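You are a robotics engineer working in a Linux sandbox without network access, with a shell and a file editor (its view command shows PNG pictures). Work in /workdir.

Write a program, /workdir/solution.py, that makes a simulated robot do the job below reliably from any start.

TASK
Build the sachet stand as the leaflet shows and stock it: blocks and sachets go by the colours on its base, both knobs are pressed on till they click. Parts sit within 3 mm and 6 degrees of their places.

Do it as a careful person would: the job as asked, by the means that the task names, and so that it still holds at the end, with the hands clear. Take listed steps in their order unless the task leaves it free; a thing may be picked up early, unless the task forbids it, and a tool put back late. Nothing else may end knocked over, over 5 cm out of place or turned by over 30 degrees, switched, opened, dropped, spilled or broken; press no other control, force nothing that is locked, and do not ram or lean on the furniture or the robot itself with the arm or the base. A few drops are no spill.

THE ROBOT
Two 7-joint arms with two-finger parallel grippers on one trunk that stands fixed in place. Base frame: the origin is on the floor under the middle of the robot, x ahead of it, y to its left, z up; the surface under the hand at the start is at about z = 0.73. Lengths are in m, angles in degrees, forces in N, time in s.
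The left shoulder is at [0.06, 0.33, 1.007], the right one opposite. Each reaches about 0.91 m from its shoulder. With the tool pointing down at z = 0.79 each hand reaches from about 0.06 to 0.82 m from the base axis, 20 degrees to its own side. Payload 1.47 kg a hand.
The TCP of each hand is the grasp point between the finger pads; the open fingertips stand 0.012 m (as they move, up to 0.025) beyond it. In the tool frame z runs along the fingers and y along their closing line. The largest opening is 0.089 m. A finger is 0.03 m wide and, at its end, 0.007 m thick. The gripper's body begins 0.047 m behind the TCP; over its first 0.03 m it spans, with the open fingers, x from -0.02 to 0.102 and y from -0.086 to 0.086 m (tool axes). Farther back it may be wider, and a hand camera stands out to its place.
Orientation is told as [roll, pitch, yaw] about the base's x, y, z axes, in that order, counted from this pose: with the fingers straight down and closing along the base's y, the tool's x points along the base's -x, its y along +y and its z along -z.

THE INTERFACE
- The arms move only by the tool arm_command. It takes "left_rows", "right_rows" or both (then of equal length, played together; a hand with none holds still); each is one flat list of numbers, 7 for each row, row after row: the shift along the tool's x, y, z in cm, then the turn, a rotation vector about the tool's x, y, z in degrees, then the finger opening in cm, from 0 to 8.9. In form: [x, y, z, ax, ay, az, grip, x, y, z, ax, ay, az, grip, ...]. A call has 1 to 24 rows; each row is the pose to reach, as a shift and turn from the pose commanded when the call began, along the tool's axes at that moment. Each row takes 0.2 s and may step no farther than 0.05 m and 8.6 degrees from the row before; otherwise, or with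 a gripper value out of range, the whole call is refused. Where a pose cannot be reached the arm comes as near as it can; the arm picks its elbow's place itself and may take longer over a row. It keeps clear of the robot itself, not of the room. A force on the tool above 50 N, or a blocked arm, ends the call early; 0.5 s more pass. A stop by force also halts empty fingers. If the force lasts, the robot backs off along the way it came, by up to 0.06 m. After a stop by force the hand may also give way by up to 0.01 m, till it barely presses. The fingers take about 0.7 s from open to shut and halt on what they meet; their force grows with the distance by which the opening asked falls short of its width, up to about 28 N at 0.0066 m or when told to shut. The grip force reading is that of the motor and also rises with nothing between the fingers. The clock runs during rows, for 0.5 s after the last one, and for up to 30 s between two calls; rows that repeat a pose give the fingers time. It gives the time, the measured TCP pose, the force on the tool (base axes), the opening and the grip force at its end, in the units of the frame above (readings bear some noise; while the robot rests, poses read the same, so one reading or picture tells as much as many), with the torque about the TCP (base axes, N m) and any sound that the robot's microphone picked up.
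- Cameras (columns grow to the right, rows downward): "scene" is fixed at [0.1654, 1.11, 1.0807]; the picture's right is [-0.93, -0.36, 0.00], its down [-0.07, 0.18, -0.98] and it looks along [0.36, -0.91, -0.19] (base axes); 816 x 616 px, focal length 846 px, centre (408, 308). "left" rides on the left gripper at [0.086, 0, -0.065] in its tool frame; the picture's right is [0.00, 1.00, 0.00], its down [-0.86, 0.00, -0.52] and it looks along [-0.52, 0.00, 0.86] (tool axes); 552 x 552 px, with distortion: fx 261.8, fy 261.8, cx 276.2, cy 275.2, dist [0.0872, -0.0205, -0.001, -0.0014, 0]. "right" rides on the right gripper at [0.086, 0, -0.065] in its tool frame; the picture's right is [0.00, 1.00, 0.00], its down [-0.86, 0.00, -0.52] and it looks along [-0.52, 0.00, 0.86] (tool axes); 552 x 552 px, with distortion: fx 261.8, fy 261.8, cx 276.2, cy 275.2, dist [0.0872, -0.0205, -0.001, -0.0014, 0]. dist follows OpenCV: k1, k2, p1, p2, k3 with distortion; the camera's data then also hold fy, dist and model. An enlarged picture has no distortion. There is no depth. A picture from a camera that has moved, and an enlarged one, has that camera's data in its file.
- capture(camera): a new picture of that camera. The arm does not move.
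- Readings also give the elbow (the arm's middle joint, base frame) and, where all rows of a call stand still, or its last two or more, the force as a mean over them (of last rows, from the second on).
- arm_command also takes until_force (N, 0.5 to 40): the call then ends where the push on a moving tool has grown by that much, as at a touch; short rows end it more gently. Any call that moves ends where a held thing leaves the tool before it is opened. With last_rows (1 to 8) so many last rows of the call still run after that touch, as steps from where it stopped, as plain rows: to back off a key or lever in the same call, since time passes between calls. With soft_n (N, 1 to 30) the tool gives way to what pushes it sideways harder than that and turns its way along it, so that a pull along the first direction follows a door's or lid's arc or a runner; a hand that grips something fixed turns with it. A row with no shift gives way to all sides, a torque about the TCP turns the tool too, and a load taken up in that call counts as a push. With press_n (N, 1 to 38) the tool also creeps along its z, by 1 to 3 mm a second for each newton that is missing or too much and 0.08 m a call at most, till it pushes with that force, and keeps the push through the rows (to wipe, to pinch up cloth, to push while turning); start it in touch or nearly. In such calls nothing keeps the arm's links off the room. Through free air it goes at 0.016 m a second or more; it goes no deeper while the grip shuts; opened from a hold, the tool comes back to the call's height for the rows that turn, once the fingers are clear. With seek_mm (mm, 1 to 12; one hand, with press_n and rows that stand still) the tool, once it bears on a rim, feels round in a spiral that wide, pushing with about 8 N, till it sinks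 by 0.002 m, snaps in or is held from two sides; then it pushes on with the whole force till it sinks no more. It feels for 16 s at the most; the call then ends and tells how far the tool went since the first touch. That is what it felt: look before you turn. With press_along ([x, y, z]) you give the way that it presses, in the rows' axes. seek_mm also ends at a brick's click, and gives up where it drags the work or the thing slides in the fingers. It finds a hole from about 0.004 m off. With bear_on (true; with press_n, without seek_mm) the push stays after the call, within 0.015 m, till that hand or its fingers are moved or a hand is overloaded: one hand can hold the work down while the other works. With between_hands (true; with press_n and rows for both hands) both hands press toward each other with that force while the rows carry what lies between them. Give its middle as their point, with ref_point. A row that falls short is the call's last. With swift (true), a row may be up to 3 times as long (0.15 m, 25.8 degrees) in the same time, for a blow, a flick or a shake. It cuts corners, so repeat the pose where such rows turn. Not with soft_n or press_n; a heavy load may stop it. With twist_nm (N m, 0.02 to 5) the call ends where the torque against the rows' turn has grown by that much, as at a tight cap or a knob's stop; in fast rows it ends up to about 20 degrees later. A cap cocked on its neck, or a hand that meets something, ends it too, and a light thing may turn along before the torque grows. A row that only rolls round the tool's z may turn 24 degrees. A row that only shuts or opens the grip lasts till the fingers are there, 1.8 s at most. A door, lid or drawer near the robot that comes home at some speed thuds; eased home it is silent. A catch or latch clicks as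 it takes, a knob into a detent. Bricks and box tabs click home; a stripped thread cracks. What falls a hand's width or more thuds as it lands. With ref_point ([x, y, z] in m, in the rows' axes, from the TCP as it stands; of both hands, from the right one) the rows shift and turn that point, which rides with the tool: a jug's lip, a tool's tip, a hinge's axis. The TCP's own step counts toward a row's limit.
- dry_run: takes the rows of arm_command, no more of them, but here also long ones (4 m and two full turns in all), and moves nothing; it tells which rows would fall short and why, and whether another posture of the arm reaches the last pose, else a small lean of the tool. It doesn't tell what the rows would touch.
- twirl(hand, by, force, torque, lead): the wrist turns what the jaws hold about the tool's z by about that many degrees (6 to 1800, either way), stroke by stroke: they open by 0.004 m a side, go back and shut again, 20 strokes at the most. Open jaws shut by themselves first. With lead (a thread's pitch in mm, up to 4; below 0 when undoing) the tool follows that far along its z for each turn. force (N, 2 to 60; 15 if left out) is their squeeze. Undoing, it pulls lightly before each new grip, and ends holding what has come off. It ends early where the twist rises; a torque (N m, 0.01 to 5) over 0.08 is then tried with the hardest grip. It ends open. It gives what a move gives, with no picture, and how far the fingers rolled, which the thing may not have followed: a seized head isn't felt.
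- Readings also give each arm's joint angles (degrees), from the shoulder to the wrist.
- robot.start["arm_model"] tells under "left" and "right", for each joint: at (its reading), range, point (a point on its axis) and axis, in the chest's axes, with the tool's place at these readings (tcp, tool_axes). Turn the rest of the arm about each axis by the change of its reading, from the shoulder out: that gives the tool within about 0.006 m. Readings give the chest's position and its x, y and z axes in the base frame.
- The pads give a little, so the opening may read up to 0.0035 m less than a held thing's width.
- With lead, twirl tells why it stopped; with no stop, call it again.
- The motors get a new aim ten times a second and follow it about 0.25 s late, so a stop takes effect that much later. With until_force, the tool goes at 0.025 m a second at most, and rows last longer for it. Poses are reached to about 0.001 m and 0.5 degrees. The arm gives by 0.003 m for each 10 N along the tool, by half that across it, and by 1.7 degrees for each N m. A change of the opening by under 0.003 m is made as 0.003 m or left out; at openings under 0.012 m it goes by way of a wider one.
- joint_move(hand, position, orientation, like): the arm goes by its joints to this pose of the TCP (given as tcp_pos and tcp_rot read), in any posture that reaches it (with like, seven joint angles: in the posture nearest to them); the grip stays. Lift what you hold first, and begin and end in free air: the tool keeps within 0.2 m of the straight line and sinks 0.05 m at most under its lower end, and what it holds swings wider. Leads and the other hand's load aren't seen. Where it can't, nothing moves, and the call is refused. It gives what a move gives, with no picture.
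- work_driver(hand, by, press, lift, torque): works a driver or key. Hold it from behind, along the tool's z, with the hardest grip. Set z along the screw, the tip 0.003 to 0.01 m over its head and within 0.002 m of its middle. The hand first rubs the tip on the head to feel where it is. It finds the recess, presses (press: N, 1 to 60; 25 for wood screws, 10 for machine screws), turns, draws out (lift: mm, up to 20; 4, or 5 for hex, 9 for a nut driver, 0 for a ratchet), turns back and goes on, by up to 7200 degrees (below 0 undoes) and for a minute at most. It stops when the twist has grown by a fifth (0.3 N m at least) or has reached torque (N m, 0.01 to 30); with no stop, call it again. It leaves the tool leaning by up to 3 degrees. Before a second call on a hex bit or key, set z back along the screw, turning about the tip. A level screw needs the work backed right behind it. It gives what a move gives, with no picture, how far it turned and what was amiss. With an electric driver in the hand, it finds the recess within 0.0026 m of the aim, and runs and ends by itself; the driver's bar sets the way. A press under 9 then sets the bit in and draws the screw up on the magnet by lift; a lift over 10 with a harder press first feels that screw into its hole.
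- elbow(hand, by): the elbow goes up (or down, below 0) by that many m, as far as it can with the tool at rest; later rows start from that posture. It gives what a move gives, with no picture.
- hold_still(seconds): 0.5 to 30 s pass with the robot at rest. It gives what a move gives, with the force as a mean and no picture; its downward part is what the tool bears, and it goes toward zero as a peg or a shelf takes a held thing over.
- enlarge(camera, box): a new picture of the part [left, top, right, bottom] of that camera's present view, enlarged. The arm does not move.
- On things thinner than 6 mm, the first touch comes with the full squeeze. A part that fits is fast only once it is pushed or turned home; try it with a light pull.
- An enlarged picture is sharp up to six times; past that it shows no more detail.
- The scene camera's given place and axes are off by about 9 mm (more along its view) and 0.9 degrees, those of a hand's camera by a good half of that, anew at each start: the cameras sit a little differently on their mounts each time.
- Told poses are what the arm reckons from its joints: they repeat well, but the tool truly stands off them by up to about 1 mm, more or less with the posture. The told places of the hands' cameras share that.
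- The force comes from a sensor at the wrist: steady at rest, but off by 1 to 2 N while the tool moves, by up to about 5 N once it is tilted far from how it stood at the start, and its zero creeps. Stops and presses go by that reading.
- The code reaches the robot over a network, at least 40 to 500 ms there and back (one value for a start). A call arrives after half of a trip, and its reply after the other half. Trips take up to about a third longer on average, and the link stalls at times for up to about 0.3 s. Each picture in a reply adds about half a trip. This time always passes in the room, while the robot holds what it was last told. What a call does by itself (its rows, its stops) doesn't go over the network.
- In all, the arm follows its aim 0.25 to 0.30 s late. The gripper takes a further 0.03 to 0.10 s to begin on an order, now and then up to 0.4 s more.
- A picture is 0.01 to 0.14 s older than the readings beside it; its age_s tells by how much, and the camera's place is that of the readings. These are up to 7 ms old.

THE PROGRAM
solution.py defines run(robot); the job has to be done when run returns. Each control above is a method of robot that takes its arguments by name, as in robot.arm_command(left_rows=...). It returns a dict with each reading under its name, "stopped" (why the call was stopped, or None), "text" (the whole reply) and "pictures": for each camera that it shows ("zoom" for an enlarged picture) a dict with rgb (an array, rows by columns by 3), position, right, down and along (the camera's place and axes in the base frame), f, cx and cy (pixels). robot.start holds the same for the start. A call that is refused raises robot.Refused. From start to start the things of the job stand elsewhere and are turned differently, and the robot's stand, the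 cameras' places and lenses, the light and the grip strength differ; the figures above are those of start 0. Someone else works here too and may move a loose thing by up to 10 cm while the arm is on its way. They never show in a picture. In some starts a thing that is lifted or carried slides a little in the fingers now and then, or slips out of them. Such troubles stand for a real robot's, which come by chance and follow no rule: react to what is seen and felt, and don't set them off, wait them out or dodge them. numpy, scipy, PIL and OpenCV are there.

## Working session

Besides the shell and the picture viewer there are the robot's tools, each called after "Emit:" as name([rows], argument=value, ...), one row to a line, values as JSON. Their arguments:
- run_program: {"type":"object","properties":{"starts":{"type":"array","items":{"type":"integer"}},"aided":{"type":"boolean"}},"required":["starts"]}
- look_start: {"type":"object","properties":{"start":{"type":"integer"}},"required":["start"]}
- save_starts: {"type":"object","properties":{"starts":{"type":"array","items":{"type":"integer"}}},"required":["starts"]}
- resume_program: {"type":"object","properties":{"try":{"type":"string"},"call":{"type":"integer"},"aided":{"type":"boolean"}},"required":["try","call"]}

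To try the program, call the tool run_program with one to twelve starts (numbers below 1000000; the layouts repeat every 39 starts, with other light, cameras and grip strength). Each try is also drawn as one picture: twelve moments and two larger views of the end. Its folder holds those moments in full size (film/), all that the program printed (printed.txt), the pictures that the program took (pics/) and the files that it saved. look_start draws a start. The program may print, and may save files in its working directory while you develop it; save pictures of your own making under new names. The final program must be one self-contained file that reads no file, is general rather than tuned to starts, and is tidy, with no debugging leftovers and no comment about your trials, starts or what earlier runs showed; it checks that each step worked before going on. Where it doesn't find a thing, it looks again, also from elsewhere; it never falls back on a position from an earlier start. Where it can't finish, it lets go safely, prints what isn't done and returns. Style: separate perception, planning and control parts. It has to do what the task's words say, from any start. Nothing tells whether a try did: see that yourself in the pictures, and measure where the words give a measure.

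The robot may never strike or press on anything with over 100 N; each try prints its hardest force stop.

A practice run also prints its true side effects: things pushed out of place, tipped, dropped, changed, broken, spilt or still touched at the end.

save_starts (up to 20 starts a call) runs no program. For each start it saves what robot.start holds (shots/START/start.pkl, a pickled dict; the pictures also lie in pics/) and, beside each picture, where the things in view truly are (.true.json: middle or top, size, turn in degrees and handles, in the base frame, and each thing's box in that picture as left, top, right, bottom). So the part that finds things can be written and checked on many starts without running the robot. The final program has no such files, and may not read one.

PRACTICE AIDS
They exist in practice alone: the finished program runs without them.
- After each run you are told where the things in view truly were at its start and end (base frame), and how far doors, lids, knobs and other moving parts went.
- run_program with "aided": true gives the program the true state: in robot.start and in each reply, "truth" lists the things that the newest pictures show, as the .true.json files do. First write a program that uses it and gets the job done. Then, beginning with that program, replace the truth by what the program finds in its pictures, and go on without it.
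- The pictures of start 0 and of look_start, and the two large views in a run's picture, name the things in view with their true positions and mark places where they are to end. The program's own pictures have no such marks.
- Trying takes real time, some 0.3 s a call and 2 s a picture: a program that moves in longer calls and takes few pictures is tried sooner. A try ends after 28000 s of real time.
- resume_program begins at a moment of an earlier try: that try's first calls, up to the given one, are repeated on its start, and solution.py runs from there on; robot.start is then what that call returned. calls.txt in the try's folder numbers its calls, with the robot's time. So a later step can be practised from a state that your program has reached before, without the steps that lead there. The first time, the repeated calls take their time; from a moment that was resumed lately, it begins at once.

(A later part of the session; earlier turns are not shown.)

Emit:
run_program(starts=[62,63,64,65,66,67,68,69,70,71,72,73])

```text
start 62: the program ran to its end; ended at 658 s after 394 calls; force stops 0; side effects: st end0 on the floor; picture: runs/043_start62/film.png
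truly, at the start (base frame, m): stand base middle [0.606, 0.05, 0.738], turned -98.0 degrees; end board middle [0.527, 0.272, 0.816], turned 0.0 degrees; side rail middle [0.595, 0.348, 0.755], turned 0.0 degrees; end board middle [0.663, 0.272, 0.816], turned 0.0 degrees; side rail middle [0.595, 0.31, 0.755], turned 0.0 degrees; top bar middle [0.449, 0.046, 0.736], turned -87.0 degrees; drinks sign middle [0.595, 0.234, 0.758], turned 0.0 degrees; sachet block middle [0.767, -0.142, 0.748], turned -12.0 degrees; lime sachet middle [0.58, -0.235, 0.775], turned -90.0 degrees; lime sachet middle [0.682, -0.235, 0.775], turned -90.0 degrees; sachet block middle [0.462, -0.138, 0.748], turned 87.0 degrees; cherry sachet middle [0.509, -0.235, 0.775], turned -90.0 degrees; cherry sachet middle [0.611, -0.235, 0.775], turned -90.0 degrees; sachet block middle [0.652, -0.14, 0.748], turned 10.0 degrees; plum sachet middle [0.543, -0.235, 0.775], turned -90.0 degrees; plum sachet middle [0.645, -0.235, 0.775], turned -90.0 degrees
truly, at the end (base frame, m): stand base middle [0.606, 0.05, 0.738], turned -98.0 degrees; end board middle [0.424, 0.404, 0.003], turned 94.0 degrees; side rail middle [0.595, 0.348, 0.755], turned 0.0 degrees; end board middle [0.663, 0.272, 0.816], turned 0.0 degrees; side rail middle [0.595, 0.31, 0.755], turned 0.0 degrees; top bar middle [0.449, 0.046, 0.736], turned -87.0 degrees; drinks sign middle [0.595, 0.234, 0.758], turned 0.0 degrees; sachet block middle [0.616, 0.115, 0.759], turned -8.0 degrees; lime sachet middle [0.614, 0.103, 0.786], turned 172.0 degrees; lime sachet middle [0.617, 0.13, 0.786], turned 172.0 degrees; sachet block middle [0.607, 0.05, 0.759], turned 172.0 degrees; cherry sachet middle [0.605, 0.037, 0.786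], turned 172.0 degrees; cherry sachet middle [0.609, 0.061, 0.786], turned 172.0 degrees; sachet block middle [0.597, -0.015, 0.759], turned -8.0 degrees; plum sachet middle [0.595, -0.03, 0.786], turned -8.0 degrees; plum sachet middle [0.599, -0.003, 0.786], turned 172.0 degrees
the end board slipped out of the fingers; Stopped: the end board is not to be found.  Not done: end board, end board, side rail, side rail, top bar, kno; END calls 394 sim 657.9 real 865 waiting 408 | fitted 9

start 63: the program ran to its end; ended at 862 s after 471 calls; force stops 0; side effects: none; picture: runs/043_start63/film.png
truly, at the start (base frame, m): stand base middle [0.551, 0.1, 0.738], turned -96.0 degrees; end board middle [0.477, 0.322, 0.816], turned 0.0 degrees; side rail middle [0.545, 0.398, 0.755], turned 0.0 degrees; end board middle [0.613, 0.322, 0.816], turned 0.0 degrees; side rail middle [0.545, 0.36, 0.755], turned 0.0 degrees; top bar middle [0.428, 0.094, 0.736], turned -100.0 degrees; drinks sign middle [0.545, 0.284, 0.758], turned 0.0 degrees; sachet block middle [0.715, -0.169, 0.748], turned -113.0 degrees; lime sachet middle [0.529, -0.185, 0.775], turned -90.0 degrees; lime sachet middle [0.631, -0.185, 0.775], turned -90.0 degrees; sachet block middle [0.436, -0.091, 0.748], turned 97.0 degrees; cherry sachet middle [0.459, -0.185, 0.775], turned -90.0 degrees; cherry sachet middle [0.561, -0.185, 0.775], turned -90.0 degrees; sachet block middle [0.615, -0.094, 0.748], turned 74.0 degrees; plum sachet middle [0.493, -0.185, 0.775], turned -90.0 degrees; plum sachet middle [0.595, -0.185, 0.775], turned -90.0 degrees
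truly, at the end (base frame, m): stand base middle [0.551, 0.1, 0.738], turned -96.0 degrees; end board middle [0.54, -0.005, 0.817], turned -6.0 degrees; side rail middle [0.592, 0.095, 0.766], turned 84.0 degrees; end board middle [0.562, 0.204, 0.817], turned -6.0 degrees; side rail middle [0.509, 0.104, 0.766], turned -96.0 degrees; top bar middle [0.551, 0.099, 0.877], turned -96.0 degrees; drinks sign middle [0.551, 0.099, 0.898], turned -95.0 degrees; sachet block middle [0.558, 0.166, 0.759], turned -6.0 degrees; lime sachet middle [0.556, 0.154, 0.786], turned -6.0 degrees; lime sachet middle [0.559, 0.179, 0.786], turned 174.0 degrees; sachet block middle [0.551, 0.101, 0.759], turned 174.0 degrees; cherry sachet middle [0.549, 0.086, 0.786], turned 174.0 degrees; cherry sachet middle [0.552, 0.116, 0.786], turned 174.0 degrees; sachet block middle [0.544, 0.035, 0.759], turned -6.0 degrees; plum sachet middle [0.544, 0.021, 0.786], turned -6.0 degrees; plum sachet middle [0.546, 0.049, 0.786], turned -6.0 degrees
the side rail has turned in the fingers; END calls 471 sim 862.3 real 1034 waiting 553 | fitted 17

start 64: the program ran to its end; ended at 913 s after 589 calls; force stops 0; side effects: none; picture: runs/043_start64/film.png
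truly, at the start (base frame, m): stand base middle [0.556, -0.032, 0.738], turned -95.0 degrees; end board middle [0.477, 0.172, 0.816], turned 0.0 degrees; side rail middle [0.545, 0.248, 0.755], turned 0.0 degrees; end board middle [0.613, 0.172, 0.816], turned 0.0 degrees; side rail middle [0.545, 0.21, 0.755], turned 0.0 degrees; top bar middle [0.411, -0.048, 0.736], turned -90.0 degrees; drinks sign middle [0.545, 0.134, 0.758], turned 0.0 degrees; sachet block middle [0.715, -0.235, 0.748], turned 172.0 degrees; lime sachet middle [0.53, -0.335, 0.775], turned -90.0 degrees; lime sachet middle [0.632, -0.335, 0.775], turned -90.0 degrees; sachet block middle [0.42, -0.218, 0.748], turned -5.0 degrees; cherry sachet middle [0.459, -0.335, 0.775], turned -90.0 degrees; cherry sachet middle [0.561, -0.335, 0.775], turned -90.0 degrees; sachet block middle [0.545, -0.222, 0.748], turned -28.0 degrees; plum sachet middle [0.493, -0.335, 0.775], turned -90.0 degrees; plum sachet middle [0.595, -0.335, 0.775], turned -90.0 degrees
truly, at the end (base frame, m): stand base middle [0.556, -0.032, 0.738], turned -95.0 degrees; end board middle [0.547, -0.137, 0.817], turned -5.0 degrees; side rail middle [0.514, -0.028, 0.766], turned -95.0 degrees; end board middle [0.565, 0.073, 0.817], turned -5.0 degrees; side rail middle [0.598, -0.036, 0.766], turned -95.0 degrees; top bar middle [0.556, -0.032, 0.877], turned -95.0 degrees; drinks sign middle [0.556, -0.033, 0.898], turned -94.0 degrees; sachet block middle [0.562, 0.034, 0.759], turned 175.0 degrees; lime sachet middle [0.56, 0.019, 0.786], turned -5.0 degrees; lime sachet middle [0.563, 0.049, 0.786], turned -5.0 degrees; sachet block middle [0.556, -0.032, 0.759], turned -5.0 degrees; cherry sachet middle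 [0.555, -0.044, 0.786], turned -5.0 degrees; cherry sachet middle [0.558, -0.02, 0.786], turned 175.0 degrees; sachet block middle [0.55, -0.098, 0.759], turned -5.0 degrees; plum sachet middle [0.549, -0.113, 0.786], turned -5.0 degrees; plum sachet middle [0.551, -0.086, 0.786], turned 175.0 degrees
the side rail slipped out of the fingers; the top bar slipped out of the fingers; END calls 589 sim 912.7 real 1133 waiting 590 | fitted 17

start 65: the program ran to its end; ended at 983 s after 503 calls; force stops 0; side effects: none; picture: runs/043_start65/film.png
truly, at the start (base frame, m): stand base middle [0.654, 0.043, 0.738], turned -100.0 degrees; end board middle [0.577, 0.272, 0.816], turned 0.0 degrees; side rail middle [0.645, 0.348, 0.755], turned 0.0 degrees; end board middle [0.713, 0.272, 0.816], turned 0.0 degrees; side rail middle [0.645, 0.31, 0.755], turned 0.0 degrees; top bar middle [0.535, 0.05, 0.736], turned -90.0 degrees; drinks sign middle [0.645, 0.234, 0.758], turned 0.0 degrees; sachet block middle [0.814, -0.162, 0.748], turned -75.0 degrees; lime sachet middle [0.63, -0.235, 0.775], turned -90.0 degrees; lime sachet middle [0.732, -0.235, 0.775], turned -90.0 degrees; sachet block middle [0.491, -0.145, 0.748], turned -69.0 degrees; cherry sachet middle [0.559, -0.235, 0.775], turned -90.0 degrees; cherry sachet middle [0.661, -0.235, 0.775], turned -90.0 degrees; sachet block middle [0.663, -0.139, 0.748], turned 2.0 degrees; plum sachet middle [0.593, -0.235, 0.775], turned -90.0 degrees; plum sachet middle [0.695, -0.235, 0.775], turned -90.0 degrees
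truly, at the end (base frame, m): stand base middle [0.654, 0.043, 0.738], turned -100.0 degrees; end board middle [0.635, -0.061, 0.817], turned -10.0 degrees; side rail middle [0.613, 0.05, 0.766], turned -100.0 degrees; end board middle [0.673, 0.146, 0.817], turned -10.0 degrees; side rail middle [0.695, 0.035, 0.766], turned 80.0 degrees; top bar middle [0.654, 0.043, 0.877], turned -100.0 degrees; drinks sign middle [0.654, 0.042, 0.898], turned -100.0 degrees; sachet block middle [0.665, 0.108, 0.759], turned -10.0 degrees; lime sachet middle [0.662, 0.096, 0.786], turned 170.0 degrees; lime sachet middle [0.667, 0.123, 0.786], turned 170.0 degrees; sachet block middle [0.654, 0.043, 0.759], turned -10.0 degrees; cherry sachet middle [0.652, 0.028, 0.786], turned 170.0 degrees; cherry sachet middle [0.658, 0.058, 0.786], turned 170.0 degrees; sachet block middle [0.642, -0.022, 0.759], turned -10.0 degrees; plum sachet middle [0.64, -0.037, 0.786], turned -10.0 degrees; plum sachet middle [0.645, -0.01, 0.786], turned 170.0 degrees
END calls 503 sim 982.9 real 1214 waiting 566 | fitted 17

start 66: the program ran to its end; ended at 933 s after 507 calls; force stops 0; side effects: none; picture: runs/043_start66/film.png
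truly, at the start (base frame, m): stand base middle [0.679, 0.072, 0.738], turned -89.0 degrees; end board middle [0.577, 0.272, 0.816], turned 0.0 degrees; side rail middle [0.645, 0.348, 0.755], turned 0.0 degrees; end board middle [0.713, 0.272, 0.816], turned 0.0 degrees; side rail middle [0.645, 0.31, 0.755], turned 0.0 degrees; top bar middle [0.549, 0.072, 0.736], turned -97.0 degrees; drinks sign middle [0.645, 0.234, 0.758], turned 0.0 degrees; sachet block middle [0.771, -0.139, 0.748], turned -4.0 degrees; lime sachet middle [0.629, -0.235, 0.775], turned -90.0 degrees; lime sachet middle [0.731, -0.235, 0.775], turned -90.0 degrees; sachet block middle [0.523, -0.115, 0.748], turned 121.0 degrees; cherry sachet middle [0.559, -0.235, 0.775], turned -90.0 degrees; cherry sachet middle [0.661, -0.235, 0.775], turned -90.0 degrees; sachet block middle [0.658, -0.147, 0.748], turned 11.0 degrees; plum sachet middle [0.593, -0.235, 0.775], turned -90.0 degrees; plum sachet middle [0.695, -0.235, 0.775], turned -90.0 degrees
truly, at the end (base frame, m): stand base middle [0.68, 0.072, 0.738], turned -89.0 degrees; end board middle [0.681, -0.033, 0.817], turned 1.0 degrees; side rail middle [0.637, 0.071, 0.766], turned 91.0 degrees; end board middle [0.678, 0.177, 0.817], turned 1.0 degrees; side rail middle [0.721, 0.072, 0.766], turned -89.0 degrees; top bar middle [0.68, 0.072, 0.877], turned -89.0 degrees; drinks sign middle [0.68, 0.072, 0.898], turned -88.0 degrees; sachet block middle [0.678, 0.139, 0.759], turned 1.0 degrees; lime sachet middle [0.679, 0.126, 0.786], turned -179.0 degrees; lime sachet middle [0.678, 0.153, 0.786], turned -179.0 degrees; sachet block middle [0.679, 0.072, 0.759], turned -179.0 degrees; cherry sachet middle [0.68, 0.058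, 0.786], turned -179.0 degrees; cherry sachet middle [0.68, 0.085, 0.786], turned -179.0 degrees; sachet block middle [0.681, 0.007, 0.759], turned -179.0 degrees; plum sachet middle [0.682, -0.006, 0.786], turned -179.0 degrees; plum sachet middle [0.682, 0.021, 0.786], turned -179.0 degrees
END calls 507 sim 933.2 real 1242 waiting 542 | fitted 17

start 67: the program ran to its end; ended at 776 s after 498 calls; force stops 0; side effects: none; picture: runs/043_start67/film.png
truly, at the start (base frame, m): stand base middle [0.659, 0.003, 0.738], turned -97.0 degrees; end board middle [0.577, 0.222, 0.816], turned 0.0 degrees; side rail middle [0.645, 0.298, 0.755], turned 0.0 degrees; end board middle [0.713, 0.222, 0.816], turned 0.0 degrees; side rail middle [0.645, 0.26, 0.755], turned 0.0 degrees; top bar middle [0.534, -0.001, 0.736], turned -92.0 degrees; drinks sign middle [0.645, 0.184, 0.758], turned 0.0 degrees; sachet block middle [0.8, -0.223, 0.748], turned -91.0 degrees; lime sachet middle [0.63, -0.285, 0.775], turned -90.0 degrees; lime sachet middle [0.732, -0.285, 0.775], turned -90.0 degrees; sachet block middle [0.484, -0.242, 0.748], turned -66.0 degrees; cherry sachet middle [0.559, -0.285, 0.775], turned -90.0 degrees; cherry sachet middle [0.661, -0.285, 0.775], turned -90.0 degrees; sachet block middle [0.589, -0.185, 0.748], turned -14.0 degrees; plum sachet middle [0.593, -0.285, 0.775], turned -90.0 degrees; plum sachet middle [0.695, -0.285, 0.775], turned -90.0 degrees
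truly, at the end (base frame, m): stand base middle [0.659, 0.003, 0.738], turned -97.0 degrees; end board middle [0.646, -0.101, 0.817], turned -7.0 degrees; side rail middle [0.617, 0.008, 0.766], turned 83.0 degrees; end board middle [0.672, 0.107, 0.817], turned -7.0 degrees; side rail middle [0.7, -0.003, 0.766], turned -97.0 degrees; top bar middle [0.658, 0.003, 0.877], turned -97.0 degrees; drinks sign middle [0.658, 0.002, 0.898], turned -97.0 degrees; sachet block middle [0.667, 0.069, 0.759], turned -7.0 degrees; lime sachet middle [0.666, 0.057, 0.786], turned 173.0 degrees; lime sachet middle [0.67, 0.082, 0.786], turned 173.0 degrees; sachet block middle [0.66, 0.004, 0.759], turned -7.0 degrees; cherry sachet middle [0.657, -0.011, 0.786], turned 173.0 degrees; cherry sachet middle [0.662, 0.018, 0.786], turned 173.0 degrees; sachet block middle [0.65, -0.063, 0.759], turned -7.0 degrees; plum sachet middle [0.649, -0.078, 0.786], turned -7.0 degrees; plum sachet middle [0.652, -0.05, 0.786], turned 173.0 degrees
the knob slipped out of the fingers; END calls 498 sim 775.8 real 1023 waiting 543 | fitted 17

start 68: the program ran to its end; ended at 867 s after 485 calls; force stops 0; side effects: none; picture: runs/043_start68/film.png
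truly, at the start (base frame, m): stand base middle [0.57, -0.05, 0.738], turned -90.0 degrees; end board middle [0.477, 0.172, 0.816], turned 0.0 degrees; side rail middle [0.545, 0.248, 0.755], turned 0.0 degrees; end board middle [0.613, 0.172, 0.816], turned 0.0 degrees; side rail middle [0.545, 0.21, 0.755], turned 0.0 degrees; top bar middle [0.381, -0.079, 0.736], turned -99.0 degrees; drinks sign middle [0.545, 0.134, 0.758], turned 0.0 degrees; sachet block middle [0.716, -0.178, 0.748], turned 73.0 degrees; lime sachet middle [0.53, -0.335, 0.775], turned -90.0 degrees; lime sachet middle [0.632, -0.335, 0.775], turned -90.0 degrees; sachet block middle [0.467, -0.121, 0.748], turned 103.0 degrees; cherry sachet middle [0.459, -0.335, 0.775], turned -90.0 degrees; cherry sachet middle [0.561, -0.335, 0.775], turned -90.0 degrees; sachet block middle [0.557, -0.232, 0.748], turned -144.0 degrees; plum sachet middle [0.493, -0.335, 0.775], turned -90.0 degrees; plum sachet middle [0.595, -0.335, 0.775], turned -90.0 degrees
truly, at the end (base frame, m): stand base middle [0.57, -0.05, 0.738], turned -90.0 degrees; end board middle [0.57, -0.155, 0.817], turned 0.0 degrees; side rail middle [0.528, -0.051, 0.766], turned -90.0 degrees; end board middle [0.57, 0.054, 0.817], turned 0.0 degrees; side rail middle [0.612, -0.05, 0.766], turned 90.0 degrees; top bar middle [0.57, -0.05, 0.877], turned -90.0 degrees; drinks sign middle [0.569, -0.051, 0.898], turned -90.0 degrees; sachet block middle [0.57, 0.016, 0.759], turned -180.0 degrees; lime sachet middle [0.569, 0.001, 0.786], turned 0.0 degrees; lime sachet middle [0.57, 0.028, 0.786], turned 0.0 degrees; sachet block middle [0.57, -0.05, 0.759], turned -180.0 degrees; cherry sachet middle [0.57, -0.062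, 0.786], turned 0.0 degrees; cherry sachet middle [0.569, -0.036, 0.786], turned 0.0 degrees; sachet block middle [0.571, -0.116, 0.759], turned 0.0 degrees; plum sachet middle [0.571, -0.128, 0.786], turned 0.0 degrees; plum sachet middle [0.571, -0.104, 0.786], turned 0.0 degrees
END calls 485 sim 866.6 real 1019 waiting 558 | fitted 17

start 69: the program ran to its end; ended at 1149 s after 569 calls; force stops 0; side effects: none; picture: runs/043_start69/film.png
truly, at the start (base frame, m): stand base middle [0.579, -0.048, 0.738], turned -82.0 degrees; end board middle [0.477, 0.172, 0.816], turned 0.0 degrees; side rail middle [0.545, 0.248, 0.755], turned 0.0 degrees; end board middle [0.613, 0.172, 0.816], turned 0.0 degrees; side rail middle [0.545, 0.21, 0.755], turned 0.0 degrees; top bar middle [0.427, -0.091, 0.736], turned -67.0 degrees; drinks sign middle [0.545, 0.134, 0.758], turned 0.0 degrees; sachet block middle [0.676, -0.234, 0.748], turned -166.0 degrees; lime sachet middle [0.53, -0.335, 0.775], turned -90.0 degrees; lime sachet middle [0.632, -0.335, 0.775], turned -90.0 degrees; sachet block middle [0.389, -0.306, 0.748], turned 117.0 degrees; cherry sachet middle [0.459, -0.335, 0.775], turned -90.0 degrees; cherry sachet middle [0.561, -0.335, 0.775], turned -90.0 degrees; sachet block middle [0.568, -0.233, 0.748], turned -3.0 degrees; plum sachet middle [0.493, -0.335, 0.775], turned -90.0 degrees; plum sachet middle [0.595, -0.335, 0.775], turned -90.0 degrees
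truly, at the end (base frame, m): stand base middle [0.579, -0.048, 0.738], turned -82.0 degrees; end board middle [0.594, -0.151, 0.817], turned 8.0 degrees; side rail middle [0.538, -0.053, 0.766], turned 98.0 degrees; end board middle [0.564, 0.057, 0.817], turned 8.0 degrees; side rail middle [0.62, -0.041, 0.766], turned 98.0 degrees; top bar middle [0.579, -0.047, 0.877], turned -82.0 degrees; drinks sign middle [0.579, -0.048, 0.898], turned -81.0 degrees; sachet block middle [0.57, 0.017, 0.759], turned 8.0 degrees; lime sachet middle [0.572, 0.006, 0.786], turned -172.0 degrees; lime sachet middle [0.569, 0.03, 0.786], turned -172.0 degrees; sachet block middle [0.579, -0.047, 0.759], turned -171.0 degrees; cherry sachet middle [0.581, -0.062, 0.786], turned -171.0 degrees; cherry sachet middle [0.578, -0.035, 0.786], turned -171.0 degrees; sachet block middle [0.588, -0.113, 0.759], turned 9.0 degrees; plum sachet middle [0.59, -0.127, 0.786], turned -171.0 degrees; plum sachet middle [0.585, -0.099, 0.786], turned 9.0 degrees
the green sachet is not where it was; the side rail slipped out of the fingers; the left arm has no free way; the knob slipped out of the fingers; END calls 569 sim 1148.8 real 1184 waiting 666 | fitted 17

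start 70: the program ran to its end; ended at 360 s after 210 calls; force stops 0; side effects: none; picture: runs/043_start70/film.png
truly, at the start (base frame, m): stand base middle [0.556, -0.045, 0.738], turned -96.0 degrees; end board middle [0.477, 0.172, 0.816], turned 0.0 degrees; side rail middle [0.545, 0.248, 0.755], turned 0.0 degrees; end board middle [0.613, 0.172, 0.816], turned 0.0 degrees; side rail middle [0.545, 0.21, 0.755], turned 0.0 degrees; top bar middle [0.438, -0.076, 0.736], turned 85.0 degrees; drinks sign middle [0.545, 0.134, 0.758], turned 0.0 degrees; sachet block middle [0.696, -0.238, 0.748], turned -104.0 degrees; lime sachet middle [0.53, -0.335, 0.775], turned -90.0 degrees; lime sachet middle [0.632, -0.335, 0.775], turned -90.0 degrees; sachet block middle [0.384, -0.266, 0.748], turned -103.0 degrees; cherry sachet middle [0.459, -0.335, 0.775], turned -90.0 degrees; cherry sachet middle [0.561, -0.335, 0.775], turned -90.0 degrees; sachet block middle [0.603, -0.242, 0.748], turned 0.0 degrees; plum sachet middle [0.493, -0.335, 0.775], turned -90.0 degrees; plum sachet middle [0.595, -0.335, 0.775], turned -90.0 degrees
truly, at the end (base frame, m): stand base middle [0.556, -0.045, 0.738], turned -96.0 degrees; end board middle [0.477, 0.172, 0.816], turned 0.0 degrees; side rail middle [0.545, 0.248, 0.755], turned 0.0 degrees; end board middle [0.613, 0.172, 0.816], turned 0.0 degrees; side rail middle [0.545, 0.21, 0.755], turned 0.0 degrees; top bar middle [0.438, -0.076, 0.736], turned 85.0 degrees; drinks sign middle [0.545, 0.134, 0.758], turned 0.0 degrees; sachet block middle [0.696, -0.238, 0.748], turned -104.0 degrees; lime sachet middle [0.53, -0.335, 0.775], turned -90.0 degrees; lime sachet middle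 [0.632, -0.335, 0.775], turned -90.0 degrees; sachet block middle [0.556, -0.044, 0.759], turned -6.0 degrees; cherry sachet middle [0.459, -0.335, 0.775], turned -90.0 degrees; cherry sachet middle [0.561, -0.335, 0.775], turned -90.0 degrees; sachet block middle [0.549, -0.11, 0.759], turned -6.0 degrees; plum sachet middle [0.493, -0.335, 0.775], turned -90.0 degrees; plum sachet middle [0.595, -0.335, 0.775], turned -90.0 degrees
the green block seems to be out of reach; Stopped: the green block is not to be found.  Not done: green block, blue sachet, blue sachet, red sachet, red; END calls 210 sim 360.3 real 579 waiting 201 | fitted 2

start 71: the program ran to its end; ended at 923 s after 501 calls; force stops 0; side effects: none; picture: runs/043_start71/film.png
truly, at the start (base frame, m): stand base middle [0.598, -0.004, 0.738], turned -82.0 degrees; end board middle [0.527, 0.222, 0.816], turned 0.0 degrees; side rail middle [0.595, 0.298, 0.755], turned 0.0 degrees; end board middle [0.663, 0.222, 0.816], turned 0.0 degrees; side rail middle [0.595, 0.26, 0.755], turned 0.0 degrees; top bar middle [0.474, 0.02, 0.736], turned -93.0 degrees; drinks sign middle [0.595, 0.184, 0.758], turned 0.0 degrees; sachet block middle [0.73, -0.177, 0.748], turned -56.0 degrees; lime sachet middle [0.58, -0.285, 0.775], turned -90.0 degrees; lime sachet middle [0.682, -0.285, 0.775], turned -90.0 degrees; sachet block middle [0.468, -0.168, 0.748], turned -97.0 degrees; cherry sachet middle [0.509, -0.285, 0.775], turned -90.0 degrees; cherry sachet middle [0.611, -0.285, 0.775], turned -90.0 degrees; sachet block middle [0.582, -0.183, 0.748], turned -3.0 degrees; plum sachet middle [0.543, -0.285, 0.775], turned -90.0 degrees; plum sachet middle [0.645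, -0.285, 0.775], turned -90.0 degrees
truly, at the end (base frame, m): stand base middle [0.598, -0.004, 0.738], turned -82.0 degrees; end board middle [0.613, -0.107, 0.817], turned 8.0 degrees; side rail middle [0.556, -0.009, 0.766], turned 98.0 degrees; end board middle [0.582, 0.101, 0.817], turned 8.0 degrees; side rail middle [0.639, 0.003, 0.766], turned 98.0 degrees; top bar middle [0.598, -0.003, 0.877], turned -81.0 degrees; drinks sign middle [0.598, -0.004, 0.898], turned -81.0 degrees; sachet block middle [0.588, 0.062, 0.759], turned 9.0 degrees; lime sachet middle [0.589, 0.05, 0.786], turned 9.0 degrees; lime sachet middle [0.586, 0.076, 0.786], turned -171.0 degrees; sachet block middle [0.598, -0.004, 0.759], turned 8.0 degrees; cherry sachet middle [0.6, -0.018, 0.786], turned 8.0 degrees; cherry sachet middle [0.596, 0.008, 0.786], turned 8.0 degrees; sachet block middle [0.607, -0.069, 0.759], turned 9.0 degrees; plum sachet middle [0.609, -0.081, 0.786], turned 9.0 degrees; plum sachet middle [0.606, -0.055, 0.786], turned 9.0 degrees
END calls 501 sim 922.5 real 1141 waiting 569 | fitted 17

start 72: the program ran to its end; ended at 745 s after 464 calls; force stops 0; side effects: none; picture: runs/043_start72/film.png
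truly, at the start (base frame, m): stand base middle [0.611, 0.05, 0.738], turned -95.0 degrees; end board middle [0.477, 0.272, 0.816], turned 0.0 degrees; side rail middle [0.545, 0.348, 0.755], turned 0.0 degrees; end board middle [0.613, 0.272, 0.816], turned 0.0 degrees; side rail middle [0.545, 0.31, 0.755], turned 0.0 degrees; top bar middle [0.444, 0.035, 0.736], turned -104.0 degrees; drinks sign middle [0.545, 0.234, 0.758], turned 0.0 degrees; sachet block middle [0.699, -0.17, 0.748], turned -20.0 degrees; lime sachet middle [0.53, -0.235, 0.775], turned -90.0 degrees; lime sachet middle [0.632, -0.235, 0.775], turned -90.0 degrees; sachet block middle [0.463, -0.132, 0.748], turned 0.0 degrees; cherry sachet middle [0.459, -0.235, 0.775], turned -90.0 degrees; cherry sachet middle [0.561, -0.235, 0.775], turned -90.0 degrees; sachet block middle [0.576, -0.137, 0.748], turned 86.0 degrees; plum sachet middle [0.493, -0.235, 0.775], turned -90.0 degrees; plum sachet middle [0.595, -0.235, 0.775], turned -90.0 degrees
truly, at the end (base frame, m): stand base middle [0.611, 0.05, 0.738], turned -95.0 degrees; end board middle [0.602, -0.054, 0.817], turned -5.0 degrees; side rail middle [0.569, 0.053, 0.766], turned 85.0 degrees; end board middle [0.619, 0.155, 0.817], turned -5.0 degrees; side rail middle [0.652, 0.047, 0.766], turned 85.0 degrees; top bar middle [0.61, 0.05, 0.877], turned -95.0 degrees; drinks sign middle [0.61, 0.05, 0.898], turned -95.0 degrees; sachet block middle [0.617, 0.117, 0.759], turned -5.0 degrees; lime sachet middle [0.616, 0.105, 0.786], turned 175.0 degrees; lime sachet middle [0.619, 0.132, 0.786], turned 175.0 degrees; sachet block middle [0.611, 0.051, 0.759], turned -4.0 degrees; cherry sachet middle [0.61, 0.037, 0.786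], turned 176.0 degrees; cherry sachet middle [0.612, 0.063, 0.786], turned 176.0 degrees; sachet block middle [0.606, -0.015, 0.759], turned -4.0 degrees; plum sachet middle [0.605, -0.03, 0.786], turned -4.0 degrees; plum sachet middle [0.607, -0.002, 0.786], turned -4.0 degrees
END calls 464 sim 745.2 real 954 waiting 505 | fitted 17

start 73: the program ran to its end; ended at 799 s after 495 calls; force stops 0; side effects: none; picture: runs/043_start73/film.png
truly, at the start (base frame, m): stand base middle [0.558, -0.091, 0.738], turned -94.0 degrees; end board middle [0.477, 0.122, 0.816], turned 0.0 degrees; side rail middle [0.545, 0.198, 0.755], turned 0.0 degrees; end board middle [0.613, 0.122, 0.816], turned 0.0 degrees; side rail middle [0.545, 0.16, 0.755], turned 0.0 degrees; top bar middle [0.398, -0.034, 0.736], turned -76.0 degrees; drinks sign middle [0.545, 0.084, 0.758], turned 0.0 degrees; sachet block middle [0.653, -0.274, 0.748], turned -12.0 degrees; lime sachet middle [0.53, -0.385, 0.775], turned -90.0 degrees; lime sachet middle [0.632, -0.385, 0.775], turned -90.0 degrees; sachet block middle [0.44, -0.259, 0.748], turned 68.0 degrees; cherry sachet middle [0.459, -0.385, 0.775], turned -90.0 degrees; cherry sachet middle [0.561, -0.385, 0.775], turned -90.0 degrees; sachet block middle [0.536, -0.277, 0.748], turned 2.0 degrees; plum sachet middle [0.493, -0.385, 0.775], turned -90.0 degrees; plum sachet middle [0.595, -0.385, 0.775], turned -90.0 degrees
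truly, at the end (base frame, m): stand base middle [0.558, -0.091, 0.738], turned -94.0 degrees; end board middle [0.565, 0.014, 0.817], turned -4.0 degrees; side rail middle [0.516, -0.088, 0.766], turned -94.0 degrees; end board middle [0.551, -0.196, 0.817], turned -4.0 degrees; side rail middle [0.6, -0.094, 0.766], turned 86.0 degrees; top bar middle [0.558, -0.091, 0.877], turned -94.0 degrees; drinks sign middle [0.559, -0.091, 0.898], turned -94.0 degrees; sachet block middle [0.562, -0.025, 0.759], turned -4.0 degrees; lime sachet middle [0.561, -0.037, 0.786], turned -4.0 degrees; lime sachet middle [0.563, -0.01, 0.786], turned 176.0 degrees; sachet block middle [0.558, -0.091, 0.759], turned 177.0 degrees; cherry sachet middle [0.557, -0.103, 0.786], turned -3.0 degrees; cherry sachet middle [0.559, -0.077, 0.786], turned -4.0 degrees; sachet block middle [0.554, -0.157, 0.759], turned -4.0 degrees; plum sachet middle [0.553, -0.169, 0.786], turned -4.0 degrees; plum sachet middle [0.556, -0.145, 0.786], turned -4.0 degrees
the knob is not where it was; END calls 495 sim 798.9 real 1003 waiting 527 | fitted 17
```

```bash
cd /workdir; cat dev/log.sh; echo ------; grep -n "fitted\|^==\|^--" runs/043_start70/log.txt | head -40; echo; tail -60 runs/043_start70/log.txt | cut -c1-260
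```

```text
#!/bin/bash
# compact view of a run's prints: log.sh RUN[_startS] [from] [to]
f=$(ls -d /workdir/runs/$1*/ | head -1)log.txt
sed -e 's/stopped in row \([0-9]*\) ([a-z]* hand): the force on the tool chang.*/STOP \1/' -e 's/ err \[[^]]*\]//' -e 's/ T \[[^]]*\]//' -e 's/ in parent $//' -e 's/^   *//' $f | awk -v a=${2:-0} -v b=${3:-99999} '{ if (match($0,/(#|fit_)[0-9]+/)) {s=substr($0,RSTART,RLENGTH); gsub(/[^0-9]/,"",s); n=s+0} if (n>=a && n<=b) print }' | cut -c1-220
------
12:== #32 56s blue block right tilt 5 w74 bite 14 at (0 -2 40) z(0.00 0.09 -1.00) open 89 cost 1.2 sites 2 (1.7s)
20:-- #40 103s insert right tilt 5 open/drop (86, 0) cost 0.2 (0.0s)
30:fitted: blue block
31:== #55 117s red block right tilt 10 w74 bite 20 at (0 3 35) z(-0.00 -0.17 -0.98) open 89 cost 1.1 sites 2 (0.5s)
39:-- #62 130s insert right tilt 10 open/drop (86, 0) cost 0.2 (0.0s)
49:fitted: red block
51:-- #77 147s search green block from [ 697.59 -238.81  748.  ] (0.0s)

   fit_005_identify 0.8s base:704/0.75 (552.1 -43.6 730.2 | -0.0 0.0 83.2)
   fit_032_calibrate 7.5s base:12319/0.90 True
      mounts ['(-0.8 -1.9 4.2 | 0.1 0.5 -0.2)', '(-4.7 -6.6 11.9 | -0.0 0.1 -0.2)'] base (556.7 -44.8 730.0 | 0.0 0.0 83.6) play [0.47 0.38 0.51 0.07 0.08 0.06]
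   fit_032_identify 67.7s rack_of_boards:1173/0.75 sign:546/0.59 end_board:918/0.80 end_board:990/0.80 side_rail:375/0.94 side_rail:440/0.90 (545.6 191.1 730.2 | -0.1 -0.0 0.1)
   fit_032_identify 35.0s rack_of_sachets:1261/0.74 sachet:408/0.61 sachet:462/0.53 sachet:396/0.30 sachet:460/0.68 sachet:524/0.70 sachet:557/0.48 (544.2 -335.5 730.2 | -0.0 -0.1 -0.1)
   fit_032_identify 10.0s red_block:1227/0.90 (383.7 -266.7 730.0 | -0.0 -0.0 77.0)
   fit_032_identify 8.9s green_block:1240/0.79 (697.6 -238.8 730.0 | 0.0 0.0 75.7)
   fit_032_identify 8.4s blue_block:1148/0.84 (603.4 -243.6 730.0 | -0.0 0.0 -0.3)
   fit_032_identify 15.3s top_bar:1957/0.84 (438.9 -76.6 730.1 | -0.0 0.0 85.1)
   fit_032_identify 3.3s knob:391/0.82 (667.9 72.9 730.0 | 0.0 -0.0 0.1)
   fit_032_identify 1.8s knob:367/0.87 (714.5 -144.5 730.0 | -0.0 -0.0 1.2)
== #32 56s blue block right tilt 5 w74 bite 14 at (0 -2 40) z(0.00 0.09 -1.00) open 89 cost 1.2 sites 2 (1.7s)
   fit_035_locate 0.1s blue_block:363/0.96 True
      at (603.7 -242.6 730.8 | -0.0 -0.0 -0.3) in parent 
   fit_037_locate 0.0s blue_block:363/1.00 True
      at (603.6 -242.3 731.1 | -0.0 -0.0 -0.3) in parent 
   #38 99s r [ 603.9 -244.1  770.6] F [-0.2, 0.5, -0.5] w 0.0889  
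   #39 shut w 74.1 f 24.5 F [-0.2  0.4 -0.5]
   #40 103s r [ 603.2 -244.4  790.8] F [-0.1, 0.0, -0.5] w 0.0741  
-- #40 103s insert right tilt 5 open/drop (86, 0) cost 0.2 (0.0s)
   fit_044_measure 1.0s base:913/0.91 blue_block:966/1.00 True
      miss (0.4 -0.7 28.2 | -0.2 0.1 -0.1) hold (0.6 0.2 0.2 | 0.1 -0.1 -0.0) drift (-0.4 0.0 1.0 | 0.1 -0.1 0.0) (0.2 0.2 0.3 | -0.0 0.0 -0.0) base (556.3 -44.4 730.0 | -0.0 -0.0 83.7)
   #45 109s r [ 549.  -112.3  790.9] F [-0.4, 0.2, -0.7] w 0.0741  
   fit_049_measure 3.5s base:1023/0.90 blue_block:1294/1.00 True
      miss (-0.2 0.0 9.2 | -0.1 0.1 -0.1) hold (0.6 0.2 0.1 | 0.1 -0.1 -0.0) drift (-0.2 -0.2 1.0 | 0.1 -0.0 -0.0) (0.1 0.2 0.2 | -0.0 0.1 -0.0) base (556.3 -44.4 730.0 | -0.0 -0.0 83.7)
   #50 114s r [ 549.1 -112.6  782.2] F [-0.5, 0.3, 0.5] w 0.0741 STOP 12  
      low (0.1 -0.2 0.5 | -0.1 -0.2 -0.0)
   fit_055_inspect 0.5s base:923/0.90 blue_block:959/1.00 True
      at (548.9 -110.4 741.1 | 0.0 0.2 -6.4) in parent (-66.4 0.1 11.1 | 0.1 0.1 -90.1)
fitted: blue block
== #55 117s red block right tilt 10 w74 bite 20 at (0 3 35) z(-0.00 -0.17 -0.98) open 89 cost 1.1 sites 2 (0.5s)
   fit_057_locate 0.1s red_block:363/1.00 True
      at (384.3 -265.8 730.3 | -0.0 -0.0 77.1) in parent 
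   fit_059_locate 0.0s red_block:363/1.00 True
      at (384.4 -265.7 730.3 | -0.0 -0.0 77.1) in parent 
   #60 127s r [ 381.2 -264.7  764.3] F [-0.5, 0.4, -0.2] w 0.0889  
   #61 shut w 74.1 f 24.9 F [-0.1  0.5 -0.3]
   #62 130s r [ 381.  -264.8  784.8] F [-0.4, 0.2, -0.7] w 0.0741  
-- #62 130s insert right tilt 10 open/drop (86, 0) cost 0.2 (0.0s)
   fit_066_measure 1.4s base:802/0.91 red_block:950/1.00 blue_block:437/1.00 True
      miss (1.0 0.5 29.6 | 0.0 -0.4 -0.7) hold (-0.0 0.1 -1.0 | 0.2 0.1 0.6) drift (-0.4 -0.2 1.1 | 0.1 -0.0 -0.0) (0.2 0.2 0.3 | 0.0 0.0 -0.0) base (556.2 -44.3 730.0 | -0.0 -0.0 83.7)
   #67 138s r [555.8 -46.8 785.4] F [-0.6, 0.7, -0.8] w 0.0741  
   fit_071_measure 3.2s base:967/0.91 red_block:1280/0.99 blue_block:559/1.00 True
      miss (0.2 0.3 9.3 | 0.1 0.1 0.0) hold (-0.1 0.1 -0.9 | 0.1 0.1 0.4) drift (-0.5 -0.1 0.9 | 0.2 -0.0 0.0) (0.2 0.3 0.2 | 0.0 0.1 -0.0) base (556.2 -44.1 730.0 | -0.0 -0.0 83.7)
   #72 144s r [556.2 -46.3 776.4] F [-0.1, 0.2, 0.2] w 0.0741 STOP 13  
      low (-0.0 -0.4 0.3 | -0.1 -0.0 0.1)
   fit_077_inspect 1.6s base:821/0.90 red_block:957/0.99 blue_block:519/1.00 True
      at (556.3 -44.1 741.1 | 0.2 0.1 173.9) in parent (0.2 0.0 11.1 | 0.1 -0.0 90.1)
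fitted: red block
the green block seems to be out of reach
-- #77 147s search green block from [ 697.59 -238.81  748.  ] (0.0s)
   fit_099_finds 29.4s  []
   fit_118_finds 26.8s  []
   fit_135_finds 31.9s  []
   fit_153_finds 17.9s  []
   fit_172_finds 25.2s  []
   fit_191_finds 18.5s  []
   fit_208_finds 26.7s  []
Stopped: the green block is not to be found.  Not done: green block, blue sachet, blue sachet, red sachet, red sachet, green sachet, green sachet, end board, end board, side rail, side rail, top bar, knob, knob, sign.
END calls 210 sim 360.3 real 579 waiting 201
```

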